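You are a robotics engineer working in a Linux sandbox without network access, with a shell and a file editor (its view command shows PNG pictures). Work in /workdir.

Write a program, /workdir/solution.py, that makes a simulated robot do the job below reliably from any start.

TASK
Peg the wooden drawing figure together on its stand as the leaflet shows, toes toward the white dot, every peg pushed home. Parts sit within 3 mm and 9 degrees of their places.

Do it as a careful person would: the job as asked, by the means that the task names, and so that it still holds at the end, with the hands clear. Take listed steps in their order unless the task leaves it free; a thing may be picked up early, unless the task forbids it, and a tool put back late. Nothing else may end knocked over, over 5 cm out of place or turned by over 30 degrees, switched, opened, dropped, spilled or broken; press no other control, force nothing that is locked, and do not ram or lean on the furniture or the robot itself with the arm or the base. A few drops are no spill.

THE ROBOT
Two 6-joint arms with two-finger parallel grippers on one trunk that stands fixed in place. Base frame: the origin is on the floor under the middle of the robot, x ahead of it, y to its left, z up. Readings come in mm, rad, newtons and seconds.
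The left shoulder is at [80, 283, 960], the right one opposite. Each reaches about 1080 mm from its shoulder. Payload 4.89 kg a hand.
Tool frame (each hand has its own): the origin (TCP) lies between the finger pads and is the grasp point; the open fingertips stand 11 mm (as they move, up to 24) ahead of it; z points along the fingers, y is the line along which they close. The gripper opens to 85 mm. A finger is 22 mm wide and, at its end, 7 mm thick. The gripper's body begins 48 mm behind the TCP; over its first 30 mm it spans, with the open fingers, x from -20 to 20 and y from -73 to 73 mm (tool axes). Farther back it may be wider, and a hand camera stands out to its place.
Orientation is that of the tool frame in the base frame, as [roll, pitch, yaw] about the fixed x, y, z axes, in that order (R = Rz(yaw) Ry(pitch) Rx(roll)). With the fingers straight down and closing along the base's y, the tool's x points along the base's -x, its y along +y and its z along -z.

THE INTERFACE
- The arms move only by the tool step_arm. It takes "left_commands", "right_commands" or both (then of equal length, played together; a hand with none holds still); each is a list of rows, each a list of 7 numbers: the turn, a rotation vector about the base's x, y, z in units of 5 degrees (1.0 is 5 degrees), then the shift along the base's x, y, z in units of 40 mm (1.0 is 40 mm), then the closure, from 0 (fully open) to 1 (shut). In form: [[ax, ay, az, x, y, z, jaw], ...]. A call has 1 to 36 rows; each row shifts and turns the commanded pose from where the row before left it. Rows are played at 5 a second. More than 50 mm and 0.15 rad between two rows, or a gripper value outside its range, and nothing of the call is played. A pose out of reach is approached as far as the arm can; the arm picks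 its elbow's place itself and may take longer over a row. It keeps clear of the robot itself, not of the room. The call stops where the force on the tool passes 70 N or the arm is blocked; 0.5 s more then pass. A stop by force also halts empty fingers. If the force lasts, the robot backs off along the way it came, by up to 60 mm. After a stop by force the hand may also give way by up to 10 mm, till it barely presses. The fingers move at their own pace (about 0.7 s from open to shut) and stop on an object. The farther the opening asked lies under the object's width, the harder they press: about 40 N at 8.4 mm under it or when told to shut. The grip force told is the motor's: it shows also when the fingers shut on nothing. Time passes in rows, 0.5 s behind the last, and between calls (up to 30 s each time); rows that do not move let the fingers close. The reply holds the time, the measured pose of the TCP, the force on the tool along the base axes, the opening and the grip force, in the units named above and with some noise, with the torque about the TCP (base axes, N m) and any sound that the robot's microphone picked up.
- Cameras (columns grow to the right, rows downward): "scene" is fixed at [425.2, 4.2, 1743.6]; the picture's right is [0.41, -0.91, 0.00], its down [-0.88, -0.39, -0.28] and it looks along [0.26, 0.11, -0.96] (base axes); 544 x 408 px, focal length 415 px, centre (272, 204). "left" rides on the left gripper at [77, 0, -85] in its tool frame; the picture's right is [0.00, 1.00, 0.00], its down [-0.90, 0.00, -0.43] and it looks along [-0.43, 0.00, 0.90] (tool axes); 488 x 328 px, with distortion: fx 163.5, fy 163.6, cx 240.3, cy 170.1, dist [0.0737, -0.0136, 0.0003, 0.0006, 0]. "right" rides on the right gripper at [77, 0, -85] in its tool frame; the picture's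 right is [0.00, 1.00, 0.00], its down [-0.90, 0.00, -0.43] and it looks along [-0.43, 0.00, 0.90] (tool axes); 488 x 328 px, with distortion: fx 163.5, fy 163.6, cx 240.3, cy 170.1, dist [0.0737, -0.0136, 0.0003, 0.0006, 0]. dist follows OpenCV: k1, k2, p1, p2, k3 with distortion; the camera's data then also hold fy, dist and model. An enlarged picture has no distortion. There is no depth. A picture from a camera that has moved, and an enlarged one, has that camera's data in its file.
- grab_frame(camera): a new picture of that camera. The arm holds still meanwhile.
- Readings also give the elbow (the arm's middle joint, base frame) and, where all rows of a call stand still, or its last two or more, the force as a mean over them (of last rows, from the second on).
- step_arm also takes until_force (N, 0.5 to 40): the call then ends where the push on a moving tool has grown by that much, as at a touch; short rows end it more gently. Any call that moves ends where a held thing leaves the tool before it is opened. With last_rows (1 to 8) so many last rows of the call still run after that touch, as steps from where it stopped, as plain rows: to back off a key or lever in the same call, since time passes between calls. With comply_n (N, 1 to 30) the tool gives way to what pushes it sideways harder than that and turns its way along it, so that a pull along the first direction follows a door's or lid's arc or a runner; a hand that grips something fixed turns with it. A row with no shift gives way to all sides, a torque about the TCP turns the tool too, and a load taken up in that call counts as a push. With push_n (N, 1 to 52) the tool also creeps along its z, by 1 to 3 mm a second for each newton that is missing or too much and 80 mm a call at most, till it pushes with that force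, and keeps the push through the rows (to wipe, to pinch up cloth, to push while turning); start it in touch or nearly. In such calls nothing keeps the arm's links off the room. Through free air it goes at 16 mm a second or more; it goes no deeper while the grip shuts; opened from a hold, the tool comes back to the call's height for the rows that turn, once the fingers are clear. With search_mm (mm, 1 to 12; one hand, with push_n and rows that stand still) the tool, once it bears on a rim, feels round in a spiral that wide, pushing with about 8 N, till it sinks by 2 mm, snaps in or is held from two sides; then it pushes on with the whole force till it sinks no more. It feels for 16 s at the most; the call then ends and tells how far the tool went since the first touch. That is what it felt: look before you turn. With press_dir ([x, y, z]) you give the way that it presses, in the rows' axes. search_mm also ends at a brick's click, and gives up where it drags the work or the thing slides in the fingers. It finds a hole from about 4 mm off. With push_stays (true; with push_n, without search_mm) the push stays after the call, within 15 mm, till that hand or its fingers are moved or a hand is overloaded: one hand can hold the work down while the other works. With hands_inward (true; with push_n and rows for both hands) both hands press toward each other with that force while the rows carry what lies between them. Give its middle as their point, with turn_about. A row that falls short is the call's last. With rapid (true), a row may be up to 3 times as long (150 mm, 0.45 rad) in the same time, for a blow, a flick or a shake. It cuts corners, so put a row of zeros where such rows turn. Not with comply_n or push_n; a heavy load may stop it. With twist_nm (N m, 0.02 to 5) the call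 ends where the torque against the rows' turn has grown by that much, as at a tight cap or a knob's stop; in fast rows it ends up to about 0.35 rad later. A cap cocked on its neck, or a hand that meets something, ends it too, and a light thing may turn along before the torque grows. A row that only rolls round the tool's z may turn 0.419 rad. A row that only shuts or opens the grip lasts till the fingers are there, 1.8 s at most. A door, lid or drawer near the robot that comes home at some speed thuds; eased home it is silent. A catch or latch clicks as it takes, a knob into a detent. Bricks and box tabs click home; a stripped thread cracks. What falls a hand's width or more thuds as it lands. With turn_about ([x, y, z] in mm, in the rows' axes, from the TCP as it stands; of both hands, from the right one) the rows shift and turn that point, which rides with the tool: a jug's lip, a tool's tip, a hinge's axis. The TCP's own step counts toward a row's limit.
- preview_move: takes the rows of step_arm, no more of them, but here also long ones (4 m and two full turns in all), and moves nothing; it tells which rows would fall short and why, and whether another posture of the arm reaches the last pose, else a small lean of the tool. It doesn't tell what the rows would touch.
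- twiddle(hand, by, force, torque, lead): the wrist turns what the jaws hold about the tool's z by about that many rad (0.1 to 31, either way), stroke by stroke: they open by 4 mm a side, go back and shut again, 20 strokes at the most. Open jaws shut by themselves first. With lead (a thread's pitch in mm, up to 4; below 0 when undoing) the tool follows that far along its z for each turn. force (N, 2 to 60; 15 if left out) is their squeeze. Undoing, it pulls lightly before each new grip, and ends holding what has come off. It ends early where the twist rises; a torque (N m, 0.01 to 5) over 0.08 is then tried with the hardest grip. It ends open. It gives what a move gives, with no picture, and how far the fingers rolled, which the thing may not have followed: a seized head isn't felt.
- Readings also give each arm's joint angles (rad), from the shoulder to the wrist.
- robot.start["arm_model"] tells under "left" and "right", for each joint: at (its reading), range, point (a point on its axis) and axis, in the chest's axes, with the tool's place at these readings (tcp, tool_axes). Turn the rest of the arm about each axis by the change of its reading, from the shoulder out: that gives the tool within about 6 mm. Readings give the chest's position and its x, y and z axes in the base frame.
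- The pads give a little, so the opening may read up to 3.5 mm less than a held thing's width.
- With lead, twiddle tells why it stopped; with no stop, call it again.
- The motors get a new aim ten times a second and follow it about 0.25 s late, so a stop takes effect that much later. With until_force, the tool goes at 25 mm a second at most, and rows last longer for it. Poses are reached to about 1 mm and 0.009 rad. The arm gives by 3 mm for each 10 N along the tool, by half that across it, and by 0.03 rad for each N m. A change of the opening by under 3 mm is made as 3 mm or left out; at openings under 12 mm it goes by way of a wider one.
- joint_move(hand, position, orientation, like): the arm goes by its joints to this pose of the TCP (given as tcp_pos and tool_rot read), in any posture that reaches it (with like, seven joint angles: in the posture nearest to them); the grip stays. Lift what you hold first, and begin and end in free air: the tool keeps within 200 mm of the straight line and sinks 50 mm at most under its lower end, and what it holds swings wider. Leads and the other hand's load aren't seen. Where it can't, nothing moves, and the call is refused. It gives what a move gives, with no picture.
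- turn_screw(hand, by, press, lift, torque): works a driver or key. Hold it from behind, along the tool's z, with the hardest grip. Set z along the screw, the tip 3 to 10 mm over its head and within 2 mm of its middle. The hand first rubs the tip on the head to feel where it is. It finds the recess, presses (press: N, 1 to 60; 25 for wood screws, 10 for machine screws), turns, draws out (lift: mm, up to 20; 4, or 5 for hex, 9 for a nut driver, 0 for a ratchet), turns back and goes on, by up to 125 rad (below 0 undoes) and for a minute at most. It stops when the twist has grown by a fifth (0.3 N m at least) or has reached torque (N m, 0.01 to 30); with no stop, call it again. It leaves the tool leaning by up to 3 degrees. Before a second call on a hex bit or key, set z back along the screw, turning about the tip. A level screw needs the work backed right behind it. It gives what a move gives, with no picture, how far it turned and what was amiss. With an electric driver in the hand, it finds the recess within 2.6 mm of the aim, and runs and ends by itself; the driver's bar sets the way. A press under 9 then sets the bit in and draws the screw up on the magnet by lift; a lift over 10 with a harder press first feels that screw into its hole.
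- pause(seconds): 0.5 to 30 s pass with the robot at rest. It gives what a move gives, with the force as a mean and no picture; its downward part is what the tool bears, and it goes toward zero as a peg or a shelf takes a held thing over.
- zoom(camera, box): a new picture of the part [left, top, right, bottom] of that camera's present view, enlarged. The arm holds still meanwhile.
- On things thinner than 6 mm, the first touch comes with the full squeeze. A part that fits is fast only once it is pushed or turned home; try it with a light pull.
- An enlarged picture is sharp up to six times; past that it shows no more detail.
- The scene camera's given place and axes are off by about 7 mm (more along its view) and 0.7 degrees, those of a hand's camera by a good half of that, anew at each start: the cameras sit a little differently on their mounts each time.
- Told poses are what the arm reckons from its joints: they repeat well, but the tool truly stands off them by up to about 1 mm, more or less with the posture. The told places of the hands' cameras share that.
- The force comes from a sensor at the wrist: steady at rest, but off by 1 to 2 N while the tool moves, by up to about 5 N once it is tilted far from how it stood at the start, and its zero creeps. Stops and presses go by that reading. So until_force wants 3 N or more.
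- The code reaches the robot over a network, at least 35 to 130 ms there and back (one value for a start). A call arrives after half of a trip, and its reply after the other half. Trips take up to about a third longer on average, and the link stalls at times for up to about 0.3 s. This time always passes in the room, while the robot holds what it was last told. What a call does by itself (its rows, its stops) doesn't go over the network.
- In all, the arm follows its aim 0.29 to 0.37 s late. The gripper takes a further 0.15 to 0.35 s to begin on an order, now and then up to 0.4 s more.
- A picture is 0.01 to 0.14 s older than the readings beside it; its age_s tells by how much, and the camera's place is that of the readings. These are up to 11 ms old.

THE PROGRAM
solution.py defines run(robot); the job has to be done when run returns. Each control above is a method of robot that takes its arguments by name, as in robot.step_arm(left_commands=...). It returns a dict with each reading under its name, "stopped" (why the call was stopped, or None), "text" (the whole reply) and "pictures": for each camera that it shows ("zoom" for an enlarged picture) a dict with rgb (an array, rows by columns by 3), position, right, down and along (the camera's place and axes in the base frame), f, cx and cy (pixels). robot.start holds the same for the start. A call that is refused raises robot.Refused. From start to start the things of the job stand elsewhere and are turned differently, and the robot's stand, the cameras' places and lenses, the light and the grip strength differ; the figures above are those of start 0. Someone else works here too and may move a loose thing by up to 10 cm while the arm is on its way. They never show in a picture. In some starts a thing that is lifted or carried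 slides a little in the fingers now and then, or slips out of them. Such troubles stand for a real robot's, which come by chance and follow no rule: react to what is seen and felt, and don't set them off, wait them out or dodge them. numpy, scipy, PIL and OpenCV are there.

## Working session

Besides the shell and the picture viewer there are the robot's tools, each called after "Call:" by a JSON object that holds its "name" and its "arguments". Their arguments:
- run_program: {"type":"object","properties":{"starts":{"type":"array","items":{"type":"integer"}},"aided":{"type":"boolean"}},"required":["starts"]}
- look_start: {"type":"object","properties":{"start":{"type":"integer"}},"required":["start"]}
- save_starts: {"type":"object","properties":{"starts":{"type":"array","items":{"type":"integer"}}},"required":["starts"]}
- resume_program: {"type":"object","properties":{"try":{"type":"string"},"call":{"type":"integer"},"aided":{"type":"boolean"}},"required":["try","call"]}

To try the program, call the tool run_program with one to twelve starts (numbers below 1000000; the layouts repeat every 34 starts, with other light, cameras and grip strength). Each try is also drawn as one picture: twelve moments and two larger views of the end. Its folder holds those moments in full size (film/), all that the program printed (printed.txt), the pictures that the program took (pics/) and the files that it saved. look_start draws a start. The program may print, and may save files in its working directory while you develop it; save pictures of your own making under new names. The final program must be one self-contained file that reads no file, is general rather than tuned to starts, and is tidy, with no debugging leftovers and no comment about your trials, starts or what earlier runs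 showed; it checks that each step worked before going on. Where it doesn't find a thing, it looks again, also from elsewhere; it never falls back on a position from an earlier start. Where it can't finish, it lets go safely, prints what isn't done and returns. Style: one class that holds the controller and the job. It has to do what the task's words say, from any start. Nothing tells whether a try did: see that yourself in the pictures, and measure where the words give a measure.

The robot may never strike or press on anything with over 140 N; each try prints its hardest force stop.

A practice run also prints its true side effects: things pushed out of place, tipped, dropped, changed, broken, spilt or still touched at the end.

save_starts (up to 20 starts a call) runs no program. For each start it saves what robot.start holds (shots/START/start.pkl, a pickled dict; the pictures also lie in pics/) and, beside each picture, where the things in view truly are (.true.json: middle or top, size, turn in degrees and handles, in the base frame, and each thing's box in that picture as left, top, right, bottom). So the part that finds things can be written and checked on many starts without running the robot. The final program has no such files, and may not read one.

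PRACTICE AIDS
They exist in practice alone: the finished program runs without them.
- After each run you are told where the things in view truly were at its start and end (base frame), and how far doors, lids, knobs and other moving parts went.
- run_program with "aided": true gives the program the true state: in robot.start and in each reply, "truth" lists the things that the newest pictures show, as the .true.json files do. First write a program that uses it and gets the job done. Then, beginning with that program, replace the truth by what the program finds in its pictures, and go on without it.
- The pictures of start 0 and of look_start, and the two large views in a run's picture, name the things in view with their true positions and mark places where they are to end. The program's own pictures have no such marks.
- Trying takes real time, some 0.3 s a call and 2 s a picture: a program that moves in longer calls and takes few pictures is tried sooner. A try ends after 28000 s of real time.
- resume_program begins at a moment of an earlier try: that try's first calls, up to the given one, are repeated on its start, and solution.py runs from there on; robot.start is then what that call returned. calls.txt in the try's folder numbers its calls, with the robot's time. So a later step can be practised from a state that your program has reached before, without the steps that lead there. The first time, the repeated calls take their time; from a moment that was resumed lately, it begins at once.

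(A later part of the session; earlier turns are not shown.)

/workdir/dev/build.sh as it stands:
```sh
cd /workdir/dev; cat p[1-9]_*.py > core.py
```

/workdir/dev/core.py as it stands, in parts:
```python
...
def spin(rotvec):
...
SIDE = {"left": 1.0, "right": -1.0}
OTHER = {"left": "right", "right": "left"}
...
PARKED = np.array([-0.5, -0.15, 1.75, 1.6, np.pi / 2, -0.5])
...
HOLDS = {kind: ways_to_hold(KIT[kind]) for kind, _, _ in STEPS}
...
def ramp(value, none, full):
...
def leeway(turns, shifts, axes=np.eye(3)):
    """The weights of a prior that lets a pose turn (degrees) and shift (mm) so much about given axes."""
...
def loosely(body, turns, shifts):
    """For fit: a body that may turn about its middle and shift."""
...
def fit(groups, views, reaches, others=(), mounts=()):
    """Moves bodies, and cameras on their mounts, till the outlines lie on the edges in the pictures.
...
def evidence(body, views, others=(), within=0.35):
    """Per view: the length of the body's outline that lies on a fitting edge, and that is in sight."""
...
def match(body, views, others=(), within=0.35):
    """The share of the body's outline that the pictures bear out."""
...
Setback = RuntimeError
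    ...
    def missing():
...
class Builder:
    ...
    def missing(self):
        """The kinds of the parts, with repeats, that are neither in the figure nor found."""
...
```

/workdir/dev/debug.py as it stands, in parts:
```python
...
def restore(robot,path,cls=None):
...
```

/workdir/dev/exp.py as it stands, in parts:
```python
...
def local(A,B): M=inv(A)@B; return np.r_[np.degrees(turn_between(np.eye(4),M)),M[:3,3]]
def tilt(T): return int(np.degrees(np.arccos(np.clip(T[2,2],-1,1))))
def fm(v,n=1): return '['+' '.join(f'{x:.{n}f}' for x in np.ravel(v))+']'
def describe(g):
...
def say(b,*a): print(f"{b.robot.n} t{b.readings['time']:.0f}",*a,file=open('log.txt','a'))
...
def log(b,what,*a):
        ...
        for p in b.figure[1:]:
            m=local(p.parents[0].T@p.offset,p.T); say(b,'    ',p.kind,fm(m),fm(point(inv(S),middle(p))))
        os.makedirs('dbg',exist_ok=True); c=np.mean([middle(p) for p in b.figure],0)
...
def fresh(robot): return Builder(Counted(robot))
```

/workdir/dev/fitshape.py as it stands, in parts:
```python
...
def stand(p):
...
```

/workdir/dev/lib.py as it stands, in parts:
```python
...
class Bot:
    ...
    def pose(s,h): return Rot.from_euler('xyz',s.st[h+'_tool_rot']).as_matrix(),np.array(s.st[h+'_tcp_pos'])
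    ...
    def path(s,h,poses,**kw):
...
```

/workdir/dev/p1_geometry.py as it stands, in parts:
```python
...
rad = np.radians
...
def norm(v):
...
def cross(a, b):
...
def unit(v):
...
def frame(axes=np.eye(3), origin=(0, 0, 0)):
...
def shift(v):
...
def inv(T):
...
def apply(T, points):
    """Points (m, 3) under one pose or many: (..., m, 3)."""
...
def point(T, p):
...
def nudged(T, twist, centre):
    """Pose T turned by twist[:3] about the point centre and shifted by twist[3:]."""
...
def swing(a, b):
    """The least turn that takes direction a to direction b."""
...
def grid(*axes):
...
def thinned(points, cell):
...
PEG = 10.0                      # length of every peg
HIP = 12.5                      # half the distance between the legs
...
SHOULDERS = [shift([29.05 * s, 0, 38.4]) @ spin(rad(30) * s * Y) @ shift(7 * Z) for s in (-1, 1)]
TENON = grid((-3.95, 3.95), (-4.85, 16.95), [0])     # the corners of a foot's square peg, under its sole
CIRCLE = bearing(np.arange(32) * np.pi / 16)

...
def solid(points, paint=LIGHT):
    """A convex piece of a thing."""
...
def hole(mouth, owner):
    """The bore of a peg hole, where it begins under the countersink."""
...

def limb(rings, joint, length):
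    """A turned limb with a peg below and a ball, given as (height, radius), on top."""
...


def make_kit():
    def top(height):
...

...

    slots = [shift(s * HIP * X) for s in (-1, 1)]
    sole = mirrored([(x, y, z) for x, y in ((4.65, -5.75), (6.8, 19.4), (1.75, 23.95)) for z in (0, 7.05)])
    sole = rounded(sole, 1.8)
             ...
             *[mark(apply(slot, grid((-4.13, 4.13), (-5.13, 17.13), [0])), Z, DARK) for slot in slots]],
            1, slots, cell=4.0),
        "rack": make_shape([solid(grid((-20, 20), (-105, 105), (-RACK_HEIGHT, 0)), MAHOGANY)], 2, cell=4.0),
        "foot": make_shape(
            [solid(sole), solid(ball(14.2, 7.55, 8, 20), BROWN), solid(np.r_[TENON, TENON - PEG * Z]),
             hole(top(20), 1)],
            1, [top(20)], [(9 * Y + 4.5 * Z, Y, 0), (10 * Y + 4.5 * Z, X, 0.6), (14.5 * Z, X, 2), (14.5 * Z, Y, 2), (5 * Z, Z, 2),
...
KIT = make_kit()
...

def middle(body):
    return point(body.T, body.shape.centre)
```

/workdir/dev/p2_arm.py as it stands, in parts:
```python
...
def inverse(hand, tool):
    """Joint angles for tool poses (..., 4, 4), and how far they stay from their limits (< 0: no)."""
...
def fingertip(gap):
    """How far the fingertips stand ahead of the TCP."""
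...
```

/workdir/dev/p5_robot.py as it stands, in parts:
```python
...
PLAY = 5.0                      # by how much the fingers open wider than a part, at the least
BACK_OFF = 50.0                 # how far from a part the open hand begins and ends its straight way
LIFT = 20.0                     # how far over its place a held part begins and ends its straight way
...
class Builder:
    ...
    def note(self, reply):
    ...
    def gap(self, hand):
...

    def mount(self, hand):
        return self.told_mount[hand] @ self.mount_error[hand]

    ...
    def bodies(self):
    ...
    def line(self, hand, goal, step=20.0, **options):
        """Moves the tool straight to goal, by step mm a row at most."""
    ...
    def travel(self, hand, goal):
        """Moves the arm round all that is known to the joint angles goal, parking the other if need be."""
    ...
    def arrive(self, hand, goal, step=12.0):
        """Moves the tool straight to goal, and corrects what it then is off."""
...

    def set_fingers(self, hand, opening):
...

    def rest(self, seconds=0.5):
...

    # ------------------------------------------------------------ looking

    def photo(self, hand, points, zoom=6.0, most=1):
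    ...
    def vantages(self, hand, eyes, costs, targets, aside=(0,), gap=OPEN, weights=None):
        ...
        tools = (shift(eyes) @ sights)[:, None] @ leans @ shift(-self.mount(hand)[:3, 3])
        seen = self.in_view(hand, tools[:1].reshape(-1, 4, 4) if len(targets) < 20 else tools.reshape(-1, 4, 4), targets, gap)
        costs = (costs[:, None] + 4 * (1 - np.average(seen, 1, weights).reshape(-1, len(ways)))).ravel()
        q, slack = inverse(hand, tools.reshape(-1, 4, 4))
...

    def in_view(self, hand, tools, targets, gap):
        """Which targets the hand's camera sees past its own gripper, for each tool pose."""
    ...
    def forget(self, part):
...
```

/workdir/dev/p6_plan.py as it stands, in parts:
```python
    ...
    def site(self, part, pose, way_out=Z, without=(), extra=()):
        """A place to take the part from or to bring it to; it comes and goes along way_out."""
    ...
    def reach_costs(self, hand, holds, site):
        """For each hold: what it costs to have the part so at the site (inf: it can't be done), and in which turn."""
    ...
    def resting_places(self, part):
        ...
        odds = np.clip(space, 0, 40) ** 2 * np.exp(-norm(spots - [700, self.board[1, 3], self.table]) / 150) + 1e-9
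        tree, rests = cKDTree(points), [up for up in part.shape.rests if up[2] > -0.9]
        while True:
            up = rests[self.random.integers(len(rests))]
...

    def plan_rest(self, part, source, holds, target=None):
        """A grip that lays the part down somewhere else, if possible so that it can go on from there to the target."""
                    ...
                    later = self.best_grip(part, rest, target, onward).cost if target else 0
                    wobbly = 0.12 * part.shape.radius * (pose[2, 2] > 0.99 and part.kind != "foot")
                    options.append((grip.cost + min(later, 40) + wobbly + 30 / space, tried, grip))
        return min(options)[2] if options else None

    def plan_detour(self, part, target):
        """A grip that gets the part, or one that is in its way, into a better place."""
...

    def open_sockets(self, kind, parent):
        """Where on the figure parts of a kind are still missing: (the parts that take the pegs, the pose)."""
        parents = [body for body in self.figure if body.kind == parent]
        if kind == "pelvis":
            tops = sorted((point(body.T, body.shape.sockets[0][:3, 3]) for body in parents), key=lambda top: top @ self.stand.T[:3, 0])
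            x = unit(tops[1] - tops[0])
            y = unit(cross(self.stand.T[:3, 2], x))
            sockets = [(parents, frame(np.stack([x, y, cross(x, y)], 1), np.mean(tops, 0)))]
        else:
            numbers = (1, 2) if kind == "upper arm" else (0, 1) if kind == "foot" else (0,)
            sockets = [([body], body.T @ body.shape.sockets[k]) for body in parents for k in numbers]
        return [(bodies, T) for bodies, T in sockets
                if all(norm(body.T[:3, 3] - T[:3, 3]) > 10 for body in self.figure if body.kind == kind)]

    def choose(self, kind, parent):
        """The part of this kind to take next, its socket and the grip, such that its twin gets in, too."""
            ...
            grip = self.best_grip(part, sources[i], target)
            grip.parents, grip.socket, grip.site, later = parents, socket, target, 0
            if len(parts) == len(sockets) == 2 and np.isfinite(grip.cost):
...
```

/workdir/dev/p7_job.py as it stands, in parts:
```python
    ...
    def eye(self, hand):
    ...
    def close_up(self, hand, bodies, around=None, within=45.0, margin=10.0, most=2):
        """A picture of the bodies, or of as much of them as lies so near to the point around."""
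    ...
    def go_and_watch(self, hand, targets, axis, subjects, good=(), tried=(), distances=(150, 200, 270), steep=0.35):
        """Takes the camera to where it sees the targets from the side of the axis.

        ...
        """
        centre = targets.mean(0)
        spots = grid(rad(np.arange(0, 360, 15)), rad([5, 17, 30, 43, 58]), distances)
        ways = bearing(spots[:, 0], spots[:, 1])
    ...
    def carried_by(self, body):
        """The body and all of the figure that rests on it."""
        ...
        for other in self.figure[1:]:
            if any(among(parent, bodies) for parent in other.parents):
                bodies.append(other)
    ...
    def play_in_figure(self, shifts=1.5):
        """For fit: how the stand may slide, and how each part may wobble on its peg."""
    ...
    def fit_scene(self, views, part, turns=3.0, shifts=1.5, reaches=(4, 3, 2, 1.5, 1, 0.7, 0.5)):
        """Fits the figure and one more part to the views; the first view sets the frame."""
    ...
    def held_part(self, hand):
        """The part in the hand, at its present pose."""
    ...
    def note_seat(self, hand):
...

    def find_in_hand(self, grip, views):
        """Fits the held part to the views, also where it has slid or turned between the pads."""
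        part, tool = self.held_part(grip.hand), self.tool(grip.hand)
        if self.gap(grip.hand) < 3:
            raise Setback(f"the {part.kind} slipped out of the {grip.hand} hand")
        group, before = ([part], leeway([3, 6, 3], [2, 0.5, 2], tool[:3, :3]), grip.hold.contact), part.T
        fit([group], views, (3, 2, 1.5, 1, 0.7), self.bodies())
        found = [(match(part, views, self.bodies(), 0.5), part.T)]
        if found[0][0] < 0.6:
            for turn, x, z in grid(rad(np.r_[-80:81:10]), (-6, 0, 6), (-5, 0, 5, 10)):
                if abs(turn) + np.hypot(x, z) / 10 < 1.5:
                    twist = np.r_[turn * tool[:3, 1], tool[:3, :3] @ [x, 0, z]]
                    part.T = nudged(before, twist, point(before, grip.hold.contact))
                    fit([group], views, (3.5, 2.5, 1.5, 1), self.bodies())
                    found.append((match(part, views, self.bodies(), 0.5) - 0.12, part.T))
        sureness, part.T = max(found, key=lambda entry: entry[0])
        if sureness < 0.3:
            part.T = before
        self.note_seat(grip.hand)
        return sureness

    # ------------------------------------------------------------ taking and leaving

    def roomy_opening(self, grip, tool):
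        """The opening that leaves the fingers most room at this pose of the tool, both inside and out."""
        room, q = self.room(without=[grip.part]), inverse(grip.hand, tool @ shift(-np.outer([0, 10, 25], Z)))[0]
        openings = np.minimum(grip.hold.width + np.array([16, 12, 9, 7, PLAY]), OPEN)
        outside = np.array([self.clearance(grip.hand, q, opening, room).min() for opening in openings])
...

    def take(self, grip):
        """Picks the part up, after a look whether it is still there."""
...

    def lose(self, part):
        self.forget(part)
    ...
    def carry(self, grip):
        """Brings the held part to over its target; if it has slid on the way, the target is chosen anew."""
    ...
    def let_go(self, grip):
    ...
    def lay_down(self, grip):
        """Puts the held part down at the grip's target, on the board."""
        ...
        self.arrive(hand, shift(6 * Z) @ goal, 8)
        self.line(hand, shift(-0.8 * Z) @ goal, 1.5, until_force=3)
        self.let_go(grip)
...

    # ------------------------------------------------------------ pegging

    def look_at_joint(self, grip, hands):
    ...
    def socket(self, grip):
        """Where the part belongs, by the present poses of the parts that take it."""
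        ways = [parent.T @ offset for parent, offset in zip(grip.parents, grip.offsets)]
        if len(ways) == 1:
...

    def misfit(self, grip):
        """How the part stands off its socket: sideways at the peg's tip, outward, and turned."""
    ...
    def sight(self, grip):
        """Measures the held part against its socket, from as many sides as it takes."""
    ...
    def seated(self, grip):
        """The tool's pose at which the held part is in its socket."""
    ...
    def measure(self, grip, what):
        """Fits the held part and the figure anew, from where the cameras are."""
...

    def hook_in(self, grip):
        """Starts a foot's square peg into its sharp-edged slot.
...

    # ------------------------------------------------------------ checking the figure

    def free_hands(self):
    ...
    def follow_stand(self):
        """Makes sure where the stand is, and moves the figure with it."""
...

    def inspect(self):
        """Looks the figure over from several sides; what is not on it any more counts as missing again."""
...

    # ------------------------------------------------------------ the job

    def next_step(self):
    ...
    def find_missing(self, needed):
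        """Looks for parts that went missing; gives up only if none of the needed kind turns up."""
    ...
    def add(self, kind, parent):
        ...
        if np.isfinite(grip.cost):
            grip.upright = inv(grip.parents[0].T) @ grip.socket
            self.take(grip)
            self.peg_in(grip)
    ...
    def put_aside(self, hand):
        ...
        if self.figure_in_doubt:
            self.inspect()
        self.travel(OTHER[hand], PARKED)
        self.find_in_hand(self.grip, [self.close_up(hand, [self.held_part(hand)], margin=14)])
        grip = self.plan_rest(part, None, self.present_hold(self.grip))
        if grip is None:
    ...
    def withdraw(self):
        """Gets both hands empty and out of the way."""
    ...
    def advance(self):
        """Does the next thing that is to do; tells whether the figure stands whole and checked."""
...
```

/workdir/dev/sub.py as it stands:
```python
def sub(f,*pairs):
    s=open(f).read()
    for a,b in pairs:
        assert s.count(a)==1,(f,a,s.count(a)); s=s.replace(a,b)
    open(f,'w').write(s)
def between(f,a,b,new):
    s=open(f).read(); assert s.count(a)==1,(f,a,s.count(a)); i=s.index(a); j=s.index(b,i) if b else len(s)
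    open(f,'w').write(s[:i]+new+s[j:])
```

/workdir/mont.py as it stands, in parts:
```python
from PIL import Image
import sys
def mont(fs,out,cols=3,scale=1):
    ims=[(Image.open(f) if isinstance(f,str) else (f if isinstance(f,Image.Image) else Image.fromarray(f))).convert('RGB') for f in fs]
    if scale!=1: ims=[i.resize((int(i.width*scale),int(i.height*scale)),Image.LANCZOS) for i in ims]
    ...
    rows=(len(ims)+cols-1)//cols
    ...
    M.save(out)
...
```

```bash
cd /workdir; awk '$1>=275 && $1<=360' runs/020_start3/truth.log | head; sed -n '/^274 /,/^4[0-9][0-9] /p' runs/020_start3/log.txt | head -12 | cut -c1-140; python - <<'E'
import cv2,numpy as np
ims=[cv2.imread(f) for f in ('runs/020_start3/dbg/0280_look.jpg','runs/020_start7/dbg/0361_look.jpg','runs/020_start3/dbg/0725_look.jpg','runs/020_start3/dbg/0738_held.jpg')]
cv2.imwrite('tmp.png',cv2.resize(np.concatenate(ims,1),None,fx=1.2,fy=1.2))
E
grep -a -h "GRIP\|DETOUR" runs/020_start*/log.txt | grep -a -o "[a-z ]* at.*" | sed 's/at\[.*\] //' | grep "/d[2-5]/" | sort | tr '\n' ';'
```

```text
285 wooden foot [660.0, 135.0, 753.0] -> [632.0, 91.0, 738.0] tilt 90 yaw 167.0
355 wooden foot [632.0, 91.0, 738.0] -> [632.0, 91.0, 758.0] tilt 90 yaw 167.0
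356 wooden foot [632.0, 91.0, 758.0] -> [732.0, 75.0, 787.0] tilt 37 yaw -173.0
357 wooden foot [732.0, 75.0, 787.0] -> [772.0, 42.0, 798.0] tilt 1 yaw -135.0
274 t304   seat [-0.4 -0.7 0.2 0.1 -0.3 0.7] 0.86
274 t304 GRIP foot at[663 135 754] t0>0 l45/w33/d4/x-2=4.0
280 t316   look 0.94 [-0.2 -0.7 0.1 -0.1 -0.1 0.0]
286 t325   miss None 0.0 33.0
288 t329   SETBACK the left hand did not get hold of the foot
340 t370 GRIP none
340 t370 DETOUR foot at[629 92 738] t90>0 r30/w33/d4/x-5=5.1
346 t413   look 0.83 [-0.1 0.3 0.0 0.2 0.3 0.3]
360 t439   held 0.87 [0.4 1.2 0.8 0.2 0.5 0.5] gap 33.8
367 t449   look 0.93 [0.7 2.4 1.1 1.2 -0.3 -0.1]
367 t449 GRIP foot at[776 41 753] t2>0 l0/w33/d7/x7=4.2
372 t461   look 0.91 [-0.5 -2.0 -1.0 -0.3 0.7 -0.2]
 beret t0>0 l0/w35/d5/x0=1.4; beret t0>0 l15/w35/d5/x-0=1.4; beret t1>0 l0/w35/d5/x-0=1.3; beret t1>0 l15/w35/d5/x0=1.4; beret t39>0 l30/w35/d5/x-0=1.7; beret t39>0 l45/w35/d5/x0=1.6; foot t0>0 l0/w15/d5/x-0=3.7; foot t0>0 l15/w15/d5/x-0=3.6; foot t0>0 l30/w15/d5/x7=4.4; foot t0>0 l30/w15/d5/x7=4.4; foot t0>0 l45/w33/d4/x-2=4.0; foot t90>0 l60/w33/d3/x5=8.4; foot t90>0 r30/w33/d4/x-5=5.1; foot t90>0 r30/w33/d4/x-6=5.3; forearm t98>31 l105/w12/d5/x6=2.8; hand t75>75 l82/w8/d5/x-0=3.7; neck t0>0 l0/w13/d5/x0=1.5; neck t0>0 l0/w13/d5/x0=1.6; neck t0>0 l15/w13/d5/x0=1.7; neck t0>0 l15/w13/d5/x0=1.7; neck t0>0 l30/w13/d5/x7=2.0; neck t0>0 l30/w13/d5/x7=2.0; pelvis t0>0 l0/w29/d5/x0=2.7; pelvis t0>0 l15/w29/d5/x0=2.6; pelvis t100>43 l98/w45/d3/x-2=4.3; pelvis t42>0 l30/w45/d4/x1=2.8; shin t86>0 l75/w15/d4/x7=6.1; shin t86>0 l75/w15/d4/x7=6.1; thigh t85>0 l45/w21/d4/x6=2.2; thigh t85>0 l45/w21/d4/x6=2.6; thigh t85>0 l75/w21/d4/x3=2.0; thigh t85>0 l75/w21/d4/x3=2.1; thigh t85>0 r30/w21/d5/x-7=2.2; thigh t85>0 r45/w21/d4/x6=2.2; thigh t85>0 r75/w21/d4/x3=1.9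; thigh t85>0 r75/w21/d4/x3=1.9; thigh t85>0 r75/w21/d4/x3=2.0; thigh t85>0 r75/w21/d4/x3=2.1; thigh t85>0 r75/w21/d4/x3=2.2; thigh t85>88 l90/w70/d5/x-6=7.3; thigh t85>88 r90/w70/d5/x-6=6.1; upper arm t95>29 l105/w15/d2/x-1=3.9; waist t0>0 l0/w23/d5/x-0=1.5; waist t0>0 l30/w23/d5/x-0=2.1; waist t0>0 r60/w23/d5/x-7=2.2; waist t107>0 l45/w23/d3/x-7=4.0; waist t179>107 r120/w23/d3/x-7=4.2; waist t1>0 l15/w23/d5/x-0=1.7; waist t1>0 r0/w23/d5/x-0=1.5; waist t63>0 r60/w23/d3/x-7=3.7; waist t64>0 l75/w23/d5/x7=2.5;
```

View /workdir/tmp.png

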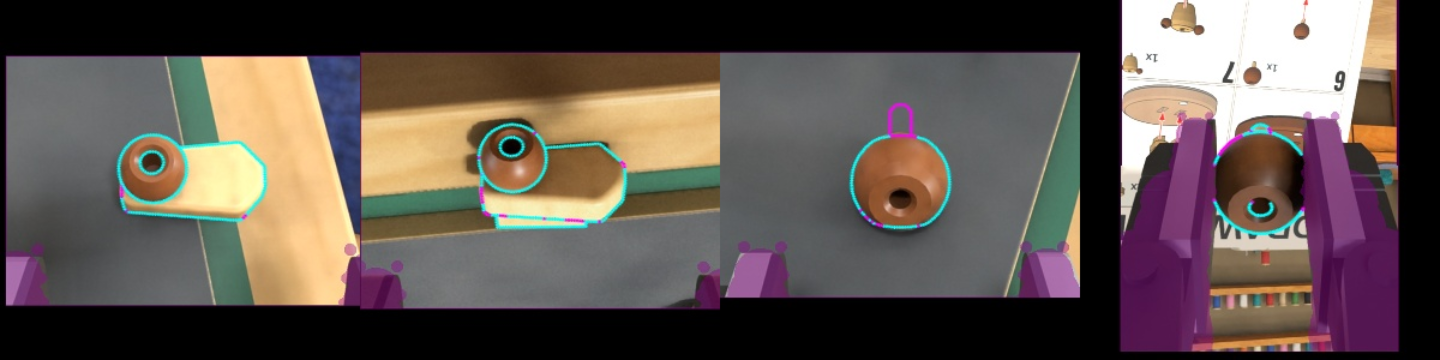

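```bash
cd /workdir; ls runs/020_start3 | grep -v "^ck_" | tr '\n' ' '; ls runs/020_start3/film | tr '\n' ' '; grep -a -h "  look" runs/020_start*/log.txt | awk '{print $4}' | sort -n | tr '\n' ' ' | cut -c1-200; echo; grep -a -h "  held" runs/020_start*/log.txt | awk '{print $4}' | sort -n | tr '\n' ' ' | cut -c1-200;  echo; grep -a -h "  seat" runs/020_start*/log.txt | awk '{print $NF}' | sort -n | tr '\n' ' ' | cut -c1-200
```

```text
calls.log calls.txt ck.txt dbg film film.png log.txt pics printed.txt solution.py truth.log 00_0s.png 01_51s.png 02_86s.png 03_146s.png 04_270s.png 05_405s.png 06_639s.png 07_837s.png 08_1048s.png 09_1294s.png 10_1515s.png 11_1841s.png 0.01 0.04 0.11 0.66 0.71 0.75 0.76 0.78 0.80 0.81 0.81 0.83 0.83 0.83 0.85 0.85 0.86 0.86 0.87 0.87 0.87 0.88 0.88 0.88 0.89 0.89 0.89 0.89 0.89 0.89 0.89 0.90 0.90 0.90 0.90 0.90 0.90 0.91 0.91 0.91 

0.52 0.55 0.56 0.57 0.60 0.60 0.62 0.63 0.63 0.63 0.63 0.63 0.65 0.65 0.66 0.66 0.70 0.72 0.73 0.73 0.73 0.74 0.74 0.75 0.75 0.76 0.77 0.77 0.77 0.78 0.78 0.78 0.79 0.79 0.79 0.79 0.79 0.80 0.80 0.80 

0.69 0.73 0.73 0.73 0.75 0.76 0.78 0.78 0.79 0.8 0.8 0.8 0.81 0.82 0.82 0.82 0.82 0.83 0.83 0.83 0.84 0.84 0.84 0.85 0.85 0.85 0.85 0.85 0.85 0.85 0.86 0.86 0.86 0.87 0.87 0.87 0.87 0.87 0.87 0.87 0.8
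```

View /workdir/runs/020_start3/film.png

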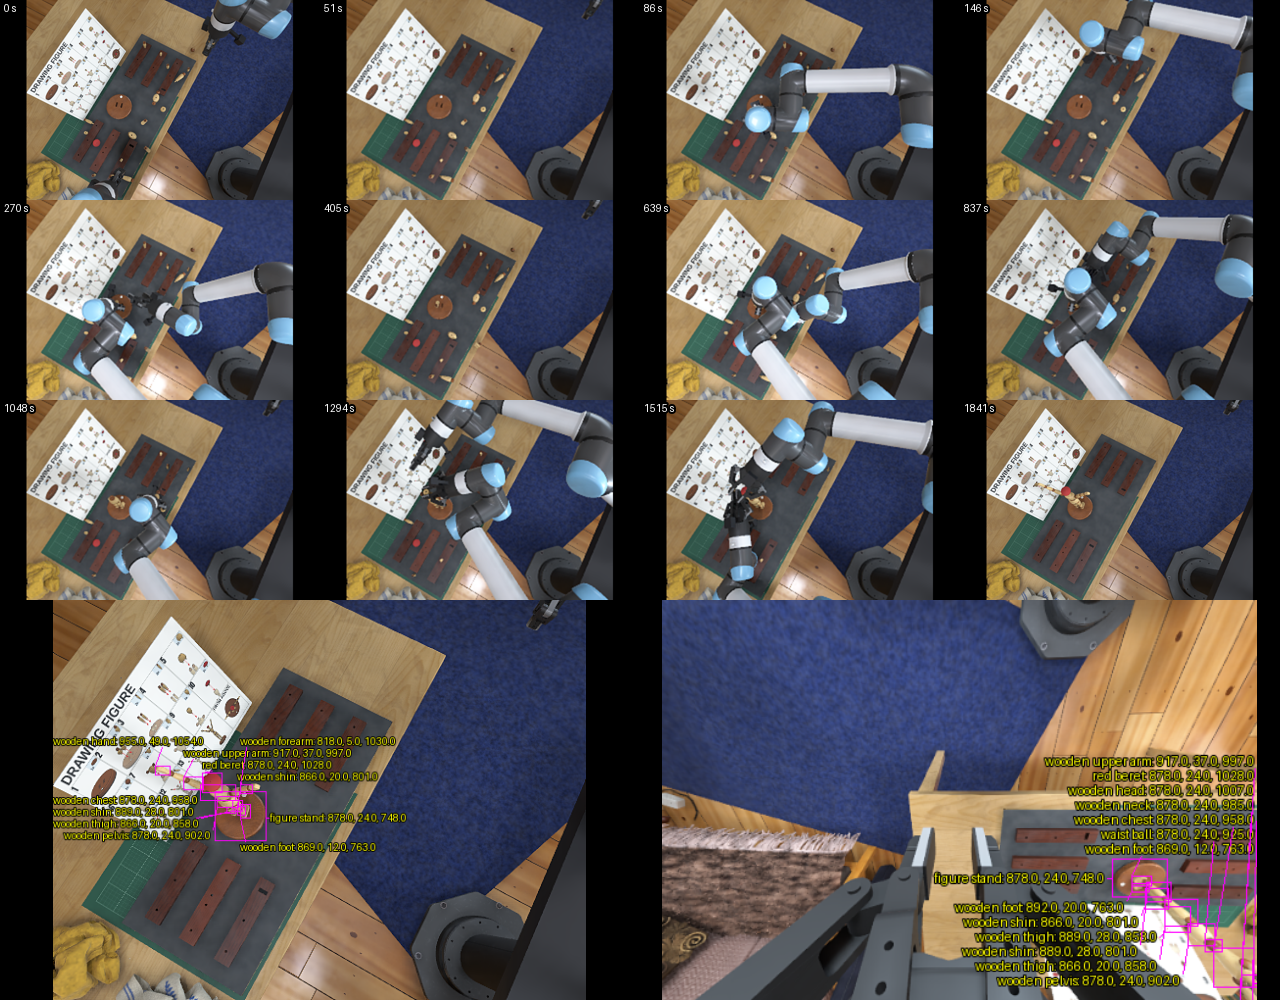

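```bash
cd /workdir/dev; cp p7_job.py p7_job.bak020
python - <<'E'
from sub import *
f='p7_job.py'
sub('p1_geometry.py',("""    slots = [shift(s * HIP * X) for s in (-1, 1)]
""","""    slots = [shift(s * HIP * X) for s in (-1, 1)]
"""),("            1, slots, cell=4.0),","            1, [top(0.6) @ slot for slot in slots], cell=4.0),"),
("TENON = grid((-3.95, 3.95), (-4.85, 16.95), [0])     # the corners of a foot's square peg, under its sole\n",""),
("    palm = ","    tenon = grid((-3.95, 3.95), (-4.85, 16.95), (-PEG, 0))\n    palm = "),
("solid(np.r_[TENON, TENON - PEG * Z]),\n             hole(top(20), 1)],","solid(tenon), hole(top(20), 1)],"))
sub('p5_robot.py',("""    def mount(self, hand):
""","""    def force(self, hand):
        return np.array(self.readings[hand + "_force"], float)

    def mount(self, hand):
"""),("""    # ------------------------------------------------------------ looking
""","""    def ease_off(self, hand, unloaded):
        \"\"\"Gives way till the wrist feels about the force that it felt unloaded.\"\"\"
        for _ in range(3):
            self.rest()
            push = self.force(hand) - unloaded
            if norm(push) < 1.5:
                break
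            self.line(hand, shift(0.25 * push) @ self.tool(hand))

    # ------------------------------------------------------------ looking
"""),
("""        seen = self.in_view(hand, tools[:1].reshape(-1, 4, 4) if len(targets) < 20 else tools.reshape(-1, 4, 4), targets, gap)
""","""        alike = np.ptp(targets, axis=0).max() < 40
        seen = self.in_view(hand, (tools[:1] if alike else tools).reshape(-1, 4, 4), targets, gap)
"""))
sub('p6_plan.py',("""        tree, rests = cKDTree(points), [up for up in part.shape.rests if up[2] > -0.9]
""","""        tree, rests = cKDTree(points), [up for up in part.shape.rests if abs(up[2]) < 0.95 or part.kind == "foot"]
"""),("""                    wobbly = 0.12 * part.shape.radius * (pose[2, 2] > 0.99 and part.kind != "foot")
""",""),(" + wobbly + 30"," + 30"))
between('p6_plan.py',"    def open_sockets(","    def choose(",'''    def open_sockets(self, kind, parent):
        """Where on the figure parts of a kind are still missing: (the parts that take the pegs, the pose)."""
        parents = [body for body in self.figure if body.kind == parent]
        facing = next((body for body in self.figure if body.kind == "chest"), self.stand).T
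        if kind == "pelvis":
            sockets = [(parents, astride(parents, facing))]
        else:
            numbers = (1, 2) if kind == "upper arm" else (0, 1) if kind == "foot" else (0,)
            mouths = [(body, body.T @ body.shape.sockets[k]) for body in parents for k in numbers]
            sockets = [([body], frame((swing(facing[:3, 2], mouth[:3, 2]) @ facing)[:3, :3], mouth[:3, 3]))
                       for body, mouth in mouths]
        return [(bodies, T) for bodies, T in sockets
                if all(norm(body.T[:3, 3] - T[:3, 3]) > 10 for body in self.figure if body.kind == kind)]

''')
sub('p6_plan.py',("grip.parents, grip.socket, grip.site, later = parents, socket, target, 0","grip.parents, grip.site, later = parents, target, 0"))
sub('p1_geometry.py',("""def middle(body):
    return point(body.T, body.shape.centre)
""","""def middle(body):
    return point(body.T, body.shape.centre)


def astride(thighs, like):
    \"\"\"The pelvis's place on the two thighs, turned about as the pose like.\"\"\"
    tops = [point(thigh.T, thigh.shape.sockets[0][:3, 3]) for thigh in thighs]
    x = unit(tops[1] - tops[0]) * np.sign((tops[1] - tops[0]) @ like[:3, 0])
    y = unit(cross(Z, x))
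    return frame(np.stack([x, y, cross(x, y)], 1), np.mean(tops, 0))
"""))
between(f,"    def find_in_hand(","    # ------------------------------------------------------------ taking",'''    def find_in_hand(self, grip, views):
        """Fits the held part to the views; it counts as having slid only where they speak clearly for that."""
        part, tool = self.held_part(grip.hand), self.tool(grip.hand)
        if self.gap(grip.hand) < 3:
            raise Setback(f"the {part.kind} slipped out of the {grip.hand} hand")
        group, before = ([part], leeway([3, 6, 3], [2, 0.5, 2], tool[:3, :3]), grip.hold.contact), part.T

        def rated():
            met, seen = evidence(part, views, self.bodies(), 0.5).sum(0)
            slid = norm(apply(part.T, part.shape.corners) - apply(before, part.shape.corners)).max()
            return met - 0.6 * (seen - met) - 14 * ramp(slid, 1.5, 4), met / (seen + 5), part.T

        found = [rated()]
        fit([group], views, (3, 2, 1.5, 1, 0.7), self.bodies())
        found.append(rated())
        if found[1][1] < 0.6:
            for turn, x, z in grid(rad(np.r_[-80:81:10]), (-6, 0, 6), (-5, 0, 5, 10)):
                if abs(turn) + np.hypot(x, z) / 10 < 1.5:
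                    twist = np.r_[turn * tool[:3, 1], tool[:3, :3] @ [x, 0, z]]
                    part.T = nudged(before, twist, point(before, grip.hold.contact))
                    fit([group], views, (3.5, 2.5, 1.5, 1), self.bodies())
                    found.append(rated())
        _, sureness, part.T = max(found[:1] + [entry for entry in found if entry[1] > 0.35], key=lambda entry: entry[0])
        self.note_seat(grip.hand)
        return sureness

''')
between(f,"    def take(self, grip):","    def lose(",'''    def go_before(self, grip):
        """Takes the open hand to where its straight way to the part begins."""
        hand, goal = grip.hand, grip.part.T @ grip.hold.tool
        opening = self.roomy_opening(grip, goal)
        self.travel(OTHER[hand], PARKED)
        if self.gap(hand) > opening + 3:
            self.set_fingers(hand, opening)
        self.travel(hand, inverse(hand, goal @ shift(-BACK_OFF * Z))[0])
        self.set_fingers(hand, opening)
        self.rest()

    def get_hold(self, grip):
        """Goes straight to the part and shuts the fingers on it; if that fails, draws back and tells so."""
        hand, part, opening = grip.hand, grip.part, self.gap(grip.hand)
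        goal = part.T @ grip.hold.tool
        back_off = goal @ shift(-BACK_OFF * Z)
        self.arrive(hand, back_off)
        blocked = self.line(hand, goal, 6, until_force=5)
        if not blocked:
            self.arrive(hand, goal)
            self.set_fingers(hand, 0)
            self.rest()
        if blocked or not -4.5 < self.gap(hand) - grip.hold.width < 2.5 or self.gap(hand) < 3:
            self.log("miss", blocked, self.gap(hand), grip.hold.width)
            self.set_fingers(hand, max(opening, self.gap(hand) + PLAY))
            self.line(hand, back_off, 8)
            return False
        self.held[hand], self.grip = (part, inv(self.tool(hand)) @ part.T), grip
        return True

    def shows(self, hand, part, turns, shifts, reaches):
        """Fits the loose part to a close look; tells whether that bears it out."""
        view, before = self.close_up(hand, [part]), part.T
        fit([loosely(part, turns, shifts)], [view], reaches, self.bodies())
        met, seen = evidence(part, [view], self.bodies(), 0.6)[0]
        self.log("look", part, view, met / (seen + 5), before)
        return met > 0.72 * (seen - 5)

    def take(self, grip):
        """Picks the part up, after a look whether it is still there."""
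        hand, part = grip.hand, grip.part
        part.T = grip.source
        self.go_before(grip)
        if not self.shows(hand, part, 2, 1, (2, 1.5, 1, 0.7)) and norm(middle(part) - self.doubted) > 3:
            self.doubted = middle(part)
            self.lose(part)
            raise Setback(f"the {part.kind} is not where it was")
        if not self.get_hold(grip):
            self.lose(part)
            raise Setback(f"the {hand} hand did not get hold of the {part.kind}")
        self.forget(part)
        if self.line(hand, shift(LIFT * Z) @ self.tool(hand), 5):
            raise Setback(f"the {part.kind} could not be lifted")

''')
between(f,"        self.line(hand, shift(-0.8 * Z) @ goal, 1.5, until_force=3)","    # ------------------------------------------------------------ pegging",'''        self.line(hand, shift(0.2 * Z) @ goal, 1.5, until_force=3)
        self.let_go(grip)
        self.loose.append(part)
        if not self.shows(hand, part, 6, 3, (4, 3, 2, 1, 0.7)):
            self.lose(part)

''')
between(f,"        ways = [parent.T @ offset","    def misfit(",'''        place = grip.parents[0].T @ grip.offset
        return place if len(grip.parents) == 1 else astride(grip.parents, place)

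''')
between(f,"    def hook_in(","    # ------------------------------------------------------------ checking the figure",'''    def feel_in(self, grip):
        """Lets the wrist feel a foot's square peg into its sharp-edged slot, and push it down."""
        hand = grip.hand
        self.arrive(hand, shift((PEG + 0.6) * Z) @ self.seated(grip), 5)
        self.rest()
        unloaded = self.force(hand)
        self.note(self.robot.step_arm(**{hand + "_commands": [[0, 0, 0, 0, 0, 0, 1]] * 3},
                                      push_n=8, search_mm=2, press_dir=[0, 0, -1]))
        self.ease_off(hand, unloaded)

    def push_home(self, grip):
        """Pushes the held part into its socket; if it does not go in, draws it back and tells so."""
        hand, axis = grip.hand, self.socket(grip)[:3, 2]
        beyond = 1.6 if axis[2] > 0.95 else 0.9
        self.arrive(hand, shift((PEG + 2.5) * axis) @ self.seated(grip), 5)
        for push in range(3):
            if grip.part.kind == "foot" and push == 0:
                stopped = self.feel_in(grip)
            else:
                stopped = self.line(hand, shift(-beyond * axis) @ self.seated(grip), 1.6, until_force=4)
            self.measure(grip, stopped)
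            aside, out, _ = self.misfit(grip)
            if aside < 1.8 and -1.5 < out < 0.9 + 0.3 * push:
                return True
            if aside > 1.8 or not 0 < out < 7:
                break
        self.line(hand, shift((LIFT - max(out, 0)) * axis) @ self.tool(hand), 3)
        return False

    def skew(self, trunk):
        """How far the pelvis or the chest is turned away from facing as the stand does."""
        across = self.stand.T[:2, :2].T @ trunk.T[:2, 0]
        return np.arctan(across[1] / across[0])

    def square_up(self, grip):
        """With the held part pegged in, turns the pelvis or the chest to face as the stand does."""
        if grip.part.kind not in ("pelvis", "chest", "upper arm", "forearm", "hand"):
            return
        trunk = next((body for body in self.figure if body.kind == "chest"), grip.part)
        for _ in range(3):
            self.log("square", np.degrees(self.skew(trunk)))
            if abs(self.skew(trunk)) < rad(0.8):
                break
            motion = nudged(np.eye(4), np.r_[-self.skew(trunk) * Z, 0, 0, 0], trunk.T[:3, 3])
            self.line(grip.hand, motion @ self.tool(grip.hand), 1.5)
            for body in self.carried_by(trunk):
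                body.T = motion @ body.T
            self.measure(grip, "square")

    def peg_in(self, grip):
        """Brings the held part to the figure, pegs it in, lets go and checks that it sits."""
        hand, part = grip.hand, grip.part
        self.carry(grip)
        grip.offset, grip.reseats = inv(grip.parents[0].T) @ grip.target, 0
        for _ in range(3):
            self.arrive(hand, shift(17 * grip.site.way_out) @ self.seated(grip), 8)
            self.sight(grip)
            if self.push_home(grip):
                break
        else:
            raise Setback(f"the {part.kind} does not go into its hole")
        self.leave_in_figure(grip)
        if not self.figure_in_doubt and not self.sits_well(grip):
            self.reseat(grip)

    def leave_in_figure(self, grip):
        """Lets go of the pegged part and sees how it sits."""
        part = grip.part
        self.square_up(grip)
        self.let_go(grip)
        views = self.look_at_joint(grip, [grip.hand, OTHER[grip.hand]])
        self.fit_scene(views, part)
        aside, out, _ = self.misfit(grip)
        sureness = match(part, views, self.bodies(), 0.5)
        self.log("seat", grip, views, sureness)
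        self.figure_in_doubt |= sureness < 0.45 or aside > 2.5 or out > 8
        part.grip = grip
        self.figure.append(part)

    def sits_well(self, grip):
        aside, out, turn = self.misfit(grip)
        return aside < 2.5 and out < 1.5 and turn < rad(6)

    def reseat(self, grip):
        """Grips a part of the figure once more and pushes it home."""
        self.log("RESEAT", grip.part.kind)
        grip.reseats += 1
        self.go_before(grip)
        if self.get_hold(grip):
            self.figure = [body for body in self.figure if body is not grip.part]
            self.line(grip.hand, shift(-0.5 * grip.site.way_out) @ self.seated(grip), 1.5, until_force=4)
            self.measure(grip, "again")
            self.leave_in_figure(grip)
        else:
            self.figure_in_doubt = True

''')
sub(f,("for parent in other.parents):","for parent in other.grip.parents):"),
("""            grip.upright = inv(grip.parents[0].T) @ grip.socket
""",""),
("""            self.inspect()
            return self.next_step() is None
        return False
""","""            self.inspect()
            return self.next_step() is None and not self.right_hands()
        return False
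"""))
between(f,"    def inspect(self):","    # ------------------------------------------------------------ the job",'''    def look_over(self, bodies, views, distances):
        """Adds to the views one of the bodies from another side, and fits the figure to them all."""
        points = np.concatenate([apply(body.T, thinned(body.shape.skin, 12)) for body in bodies])
        targets = thinned(points, np.ptp(points, axis=0).max() / 4)
        hands = self.free_hands()[::-1 if len(views) % 2 else 1]
        hand = next((hand for hand in hands if self.go_and_watch(hand, targets, Z, self.figure, views, views, distances)), None)
        if hand:
            views.append(self.close_up(hand, bodies, most=9))

    def fit_figure(self, views):
        fit(self.play_in_figure(), views, (5, 4, 3, 2, 1.5, 1, 0.7), self.bodies(),
            [([view], leeway(0.06, 0.5)) for view in views])

    def is_there(self, part, views):
        """Whether the figure's part shows in the views or, failing that, in close looks from other sides."""
        close = []
        for _ in range(4):
            met, seen = evidence(part, views + close, self.bodies(), 0.7).T
            self.log("there", part.kind, met.round(), seen.round())
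            if (met > 0.55 * seen + 10).any() and met.sum() > 0.4 * seen.sum():
                return True
            if len(close) == 3 or met.sum() < 0.2 * (seen.sum() - 150):
                break
            self.look_over([part], close, (160, 210, 280))
            self.fit_figure(views + close)
        return met.sum() > 0.4 * seen.sum()

    def inspect(self):
        """Looks the figure over from several sides; what is not on it any more counts as missing again."""
        self.follow_stand()
        views, gone = [], []
        for _ in range(3):
            self.look_over(self.figure, views, (350, 420, 490))
        if len(views) < 2:
            raise Setback("the figure cannot be seen from enough sides")
        self.fit_figure(views)
        for part in self.figure[:0:-1]:
            if len(self.carried_by(part)) == 1 and not self.is_there(part, views):
                self.figure = [body for body in self.figure if body is not part]
                gone.append(part)
        self.log("inspect", views, gone)
        self.last_seen += [middle(part) for part in gone[:1]]
        self.figure_in_doubt = False

    def right_hands(self):
        """Reseats a hand of the whole figure if it sits amiss or the chest has turned; tells whether it did."""
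        chest = next(body for body in self.figure if body.kind == "chest")
        for grip in (body.grip for body in self.figure if body.kind == "hand"):
            if grip.reseats < 2 and not (self.sits_well(grip) and abs(self.skew(chest)) < rad(4)):
                self.reseat(grip)
                return True
        return False

''')
sub(f,("        centre = targets.mean(0)\n","        centre = (targets.min(0) + targets.max(0)) / 2\n"))
sub('exp.py',("m=local(p.parents[0].T@p.offset,p.T)","m=local(b.socket(p.grip),p.T)"))
E
sh build.sh; python -c "
from exp import *
for k,s in KIT.items():
    if k in HOLDS: print(k,len(HOLDS[k]),[int(np.degrees(np.arccos(u[2]))) for u in s.rests])"
```

```text
foot 2812 [86, 86, 142, 142, 150, 89, 0, 49, 90]
shin 714 [85, 180, 0]
thigh 686 [88, 180, 0]
pelvis 1044 [103, 180, 43, 0]
waist 744 [180, 65, 86, 107, 127, 0]
chest 1240 [85, 140, 160, 0]
neck 386 [93, 180, 0]
head 264 [73, 180, 132, 0]
beret 240 [159, 180, 40, 0, 90]
upper arm 736 [92, 180, 0]
forearm 734 [90, 180, 0]
hand 1056 [90, 96, 75, 180, 0]
```

```bash
cd /workdir/dev; python - <<'E'
from exp import *
for k,s in KIT.items():
    if k not in HOLDS: continue
    out=[]
    for up in s.rests:
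        ring=unit(up+0.25*apply(swing(Z,up),CIRCLE)) if s.fold else apply(spin(np.outer([-.25,.25],X)),up[None])[:,0]
        h=lambda u:((s.centre-s.corners)@u.T).max(0)
        out.append(f'{np.degrees(np.arccos(up[2])):.0f}{fm(up[:2])}:{h(ring).min()-h(up[None])[0]:.2f}')
    print(k,*out)
E
grep -a -h -A4 "DETOUR" ../runs/020_start*/log.txt | grep -a "DETOUR\|look" | cut -c1-110 | head -50
```

```text
foot 87[1.0 0.1]:1.26 87[-1.0 0.1]:1.26 143[0.4 -0.4]:-0.08 143[-0.4 -0.4]:-0.08 150[-0.0 -0.5]:0.20 89[0.0 1.0]:0.87 0[0.0 -0.0]:0.51 49[0.0 -0.8]:0.42 90[-0.0 -1.0]:-0.00
shin 85[0.0 1.0]:3.21 180[0.0 0.0]:0.36 0[0.0 0.0]:-0.78
thigh 89[0.0 1.0]:3.67 180[0.0 0.0]:0.30 0[0.0 0.0]:-0.85
pelvis 103[-0.1 1.0]:0.34 180[0.0 -0.0]:1.74 43[0.0 0.7]:-0.41 0[0.0 0.0]:-0.27
waist 180[0.0 0.0]:1.39 66[0.0 0.9]:0.12 86[0.0 1.0]:-0.04 107[0.0 1.0]:-0.04 128[0.0 0.8]:-0.03 0[0.0 0.0]:-0.17
chest 85[0.1 1.0]:0.38 141[0.0 0.6]:-0.49 161[-0.0 0.3]:0.08 0[0.0 -0.0]:-0.65
neck 94[0.0 1.0]:1.35 180[0.0 0.0]:1.39 0[0.0 0.0]:-0.09
head 73[0.0 1.0]:0.43 180[0.0 0.0]:1.80 133[0.0 0.7]:-0.43 0[0.0 0.0]:-0.41
beret 159[0.0 0.4]:0.29 180[0.0 0.0]:-0.02 40[0.0 0.6]:1.73 0[0.0 0.0]:-0.07 90[0.0 1.0]:-0.12
upper arm 92[0.0 1.0]:2.32 180[0.0 0.0]:0.51 0[0.0 0.0]:-0.51
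forearm 91[0.0 1.0]:2.59 180[0.0 0.0]:0.60 0[0.0 0.0]:-0.38
hand 90[0.0 1.0]:1.39 96[1.0 0.0]:0.27 75[1.0 0.0]:-0.21 180[0.0 0.0]:0.30 0[0.0 -0.0]:-0.23
340 t370 DETOUR foot at[629 92 738] t90>0 r30/w33/d4/x-5=5.1
346 t413   look 0.83 [-0.1 0.3 0.0 0.2 0.3 0.3]
367 t449   look 0.93 [0.7 2.4 1.1 1.2 -0.3 -0.1]
688 t845 DETOUR waist at[705 -426 739] t179>107 r120/w23/d3/x-7=4.2
695 t867   look 0.93 [-0.0 -0.1 0.0 -0.0 -0.0 0.1]
719 t910   look 0.75 [-0.3 -0.1 0.6 -4.6 1.8 -8.0]
682 t817 DETOUR thigh at[890 411 748] t85>88 l90/w70/d5/x-6=7.3
689 t838   look 0.92 [0.5 -0.2 0.1 0.4 0.3 -0.3]
712 t871   look 0.97 [3.3 0.1 0.3 -0.1 2.0 -0.6]
762 t937 DETOUR thigh at[697 -202 747] t85>88 r90/w70/d5/x-6=6.1
769 t953   look 0.93 [0.0 0.3 0.0 -0.1 -0.3 0.5]
792 t984   look 0.95 [3.5 -1.1 -0.2 -2.0 2.2 -1.9]
355 t328 DETOUR foot at[588 107 737] t90>0 l60/w33/d3/x5=8.4
361 t370   look 0.86 [-0.0 -0.0 0.8 -0.1 -0.2 0.1]
420 t423 DETOUR foot at[594 112 737] t90>0 r30/w33/d4/x-6=5.3
426 t467   look 0.87 [0.2 -0.5 -0.0 0.6 0.1 -1.2]
450 t513   look 0.88 [0.9 -4.0 -0.7 -1.1 -0.1 0.3]
580 t688 DETOUR pelvis at[724 397 752] t100>43 l98/w45/d3/x-2=4.3
586 t701   look 0.94 [0.3 -0.0 -0.1 0.2 0.2 -0.0]
608 t735   look 0.96 [0.4 -0.1 0.0 0.5 -0.1 -0.4]
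1340 t1646 DETOUR hand at[804 259 745] t75>75 l82/w8/d5/x-0=3.7
1345 t1664   look 0.91 [-0.1 -0.2 0.4 -0.0 -0.0 -0.2]
1366 t1701   look 0.92 [-0.7 -1.1 -2.3 -0.3 -0.1 0.1]
```

```bash
cd /workdir/dev; python - <<'E'
from sub import *
sub('p1_geometry.py',("""def limb(rings,""",'''def lies_steady(shape, up):
    """Whether the thing, lying with that direction up, would have to rise to tip over."""
    ups = unit(up + 0.25 * apply(swing(Z, up), CIRCLE)) if shape.fold else point(spin([-0.25 * X, 0.25 * X]), up)
    heights = ((shape.centre - shape.corners) @ np.r_[[up], ups].T).max(0)
    return heights[1:].min() > heights[0] + 0.1


def limb(rings,'''))
sub('p6_plan.py',("""if abs(up[2]) < 0.95 or part.kind == "foot"]""","""if up[2] > -0.8 and lies_steady(part.shape, up)]"""))
E
sh build.sh; cat > t_det.py <<'E'
from exp import *
import glob
for run,n in (('020_start7',580),('020_start7',1340),('020_start3',688),('020_start3',340),('020_start6',762),('020_start7',355)):
    cks=sorted(int(f.split('_')[-1][:-4]) for f in glob.glob(f'../runs/{run}/ck_*.pkl')); c=max(k for k in cks if k<=n)
    b=restore(None,f'../runs/{run}/ck_{c}.pkl'); t=time.time()
    for p in b.figure[1:]: p.grip=SimpleNamespace(parents=p.parents)
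    if b.missing(): print(run,c,'missing',b.missing())
    g=b.choose(*b.next_step()); print(run,c,describe(g),end=' | ')
    if not np.isfinite(g.cost):
        d=b.plan_detour(g.part,g.site); print(describe(d),end=' | ')
        if d: d.part.T=d.target; print(describe(b.choose(*b.next_step())),end='')
    print(f' {time.time()-t:.0f}s')
E
python t_det.py
```

```text
020_start7 558 shin at[690 412 778] t0>0 l0/w16/d17/x-0=0.9 |  0s
020_start7 1309 hand at[690 334 761] t0>33 l0/w8/d8/x0=1.4 |  0s
020_start3 688 none | forearm at[673 -306 764] t0>90 r45/w12/d3/x-7=4.4 | none 22s
020_start3 288 missing ['foot']Traceback (most recent call last):
  File "/workdir/dev/t_det.py", line 8, in <module>
    g=b.choose(*b.next_step()); print(run,c,describe(g),end=' | ')
  File "/workdir/dev/core.py", line 1577, in choose
    return min(options)[2]
           ~~~^^^^^^^^^
ValueError: min() iterable argument is empty
```

```bash
cd /workdir/dev; python - <<'E'
from sub import *
sub('p6_plan.py',("""if up[2] > -0.8 and lies_steady(part.shape, up)]""","""if up[2] > -0.8 and (up[2] < 0.99 or part.kind == "foot")]"""),
("""                    options.append((grip.cost + min(later, 40) + 30 / space, tried, grip))""",
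"""                    wobbly = not lies_steady(part.shape, pose[2, :3])
                    options.append((grip.cost + min(later, 40) + 4 * wobbly + 30 / space, tried, grip))"""))
sub('p7_job.py',("        if not self.shows(hand, part, 6, 3, (4, 3, 2, 1, 0.7)):","        if not lies_steady(part.shape, grip.target[2, :3]) or not self.shows(hand, part, 6, 3, (4, 3, 2, 1, 0.7)):"))
sub('t_det.py',("('020_start7',580),('020_start7',1340),('020_start3',688),('020_start3',340),('020_start6',762),('020_start7',355)","('020_start9',580),('020_start9',1340),('020_start3',688),('020_start6',762),('020_start7',355)"),("print(run,c,'missing',b.missing())","continue"))
E
sh build.sh; python t_det.py
cat > exp_grip.py <<'E'
from exp import *
def go(robot):
    b=fresh(robot); b.advance(); rng=b.random=np.random.default_rng(int(b.stand.T[0,3]*10))
    for rep in range(22):
        try:
            b.withdraw() if any(b.held.values()) else None
            b.find_missing('foot'); feet=[p for p in b.loose if p.kind=='foot']; part=feet[rng.integers(len(feet))]
            source=b.site(part,part.T); H=HOLDS['foot']
            d=fingertip(H.width)-np.einsum('nij,nj->ni',inv(H.tool)[:,:3],np.c_[H.contact,np.ones(len(H))])[:,2]
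            H=H[(H.width>30)&(np.abs(H.tool[:,1,1])>.9)&(d<6.5)]; H=H[rng.permutation(len(H))]
            grip=None
            for hand in rng.permutation(list(SIDE)):
                ok=H[np.isfinite(b.reach_costs(str(hand),H[:200],source)[0]).nonzero()[0]]
                if len(ok) and grip is None:
                    ok=ok[:4].copy(); ok.cost[:]=1
                    grip=b.plan_rest(part,source,{str(hand):ok,OTHER[str(hand)]:ok[:0]})
            if grip is None: say(b,'no grip'); continue
            z=grip.hold.tool[:3,2]; say(b,'TRY',describe(grip),'z',fm(z),'skew',round(grip.hold.tool[0,1],2),'c',fm(grip.hold.contact),'tilt',tilt((grip.source@grip.hold.tool)@spin(np.pi*X)))
            b.take(grip); b.lay_down(grip)
        except (Setback,LookupError) as e: say(b,'  SETBACK',e)
E
cat > ../solution.py <<'E'
import sys; sys.path.insert(0,'/workdir/dev')
from exp_grip import *
def run(robot):
    go(robot)
E
```

```text
020_start9 580 none | pelvis at[724 397 752] t100>43 l98/w45/d3/x-2=4.3 | pelvis at[645 170 755] t43>0 l30/w45/d4/x1=2.8 3s
020_start3 688 none | waist at[705 -426 739] t179>107 r120/w23/d3/x-7=4.2 | waist at[695 50 750] t107>0 l90/w23/d3/x7=3.2 5s
020_start6 762 none | thigh at[697 -202 747] t85>88 r90/w70/d5/x-6=6.1 | thigh at[711 39 748] t88>0 l30/w21/d5/x-7=2.1 3s
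020_start7 355 none | foot at[588 107 737] t90>0 r60/w33/d3/x5=8.0 | foot at[655 79 752] t0>0 l0/w33/d7/x-7=3.6 35s
```

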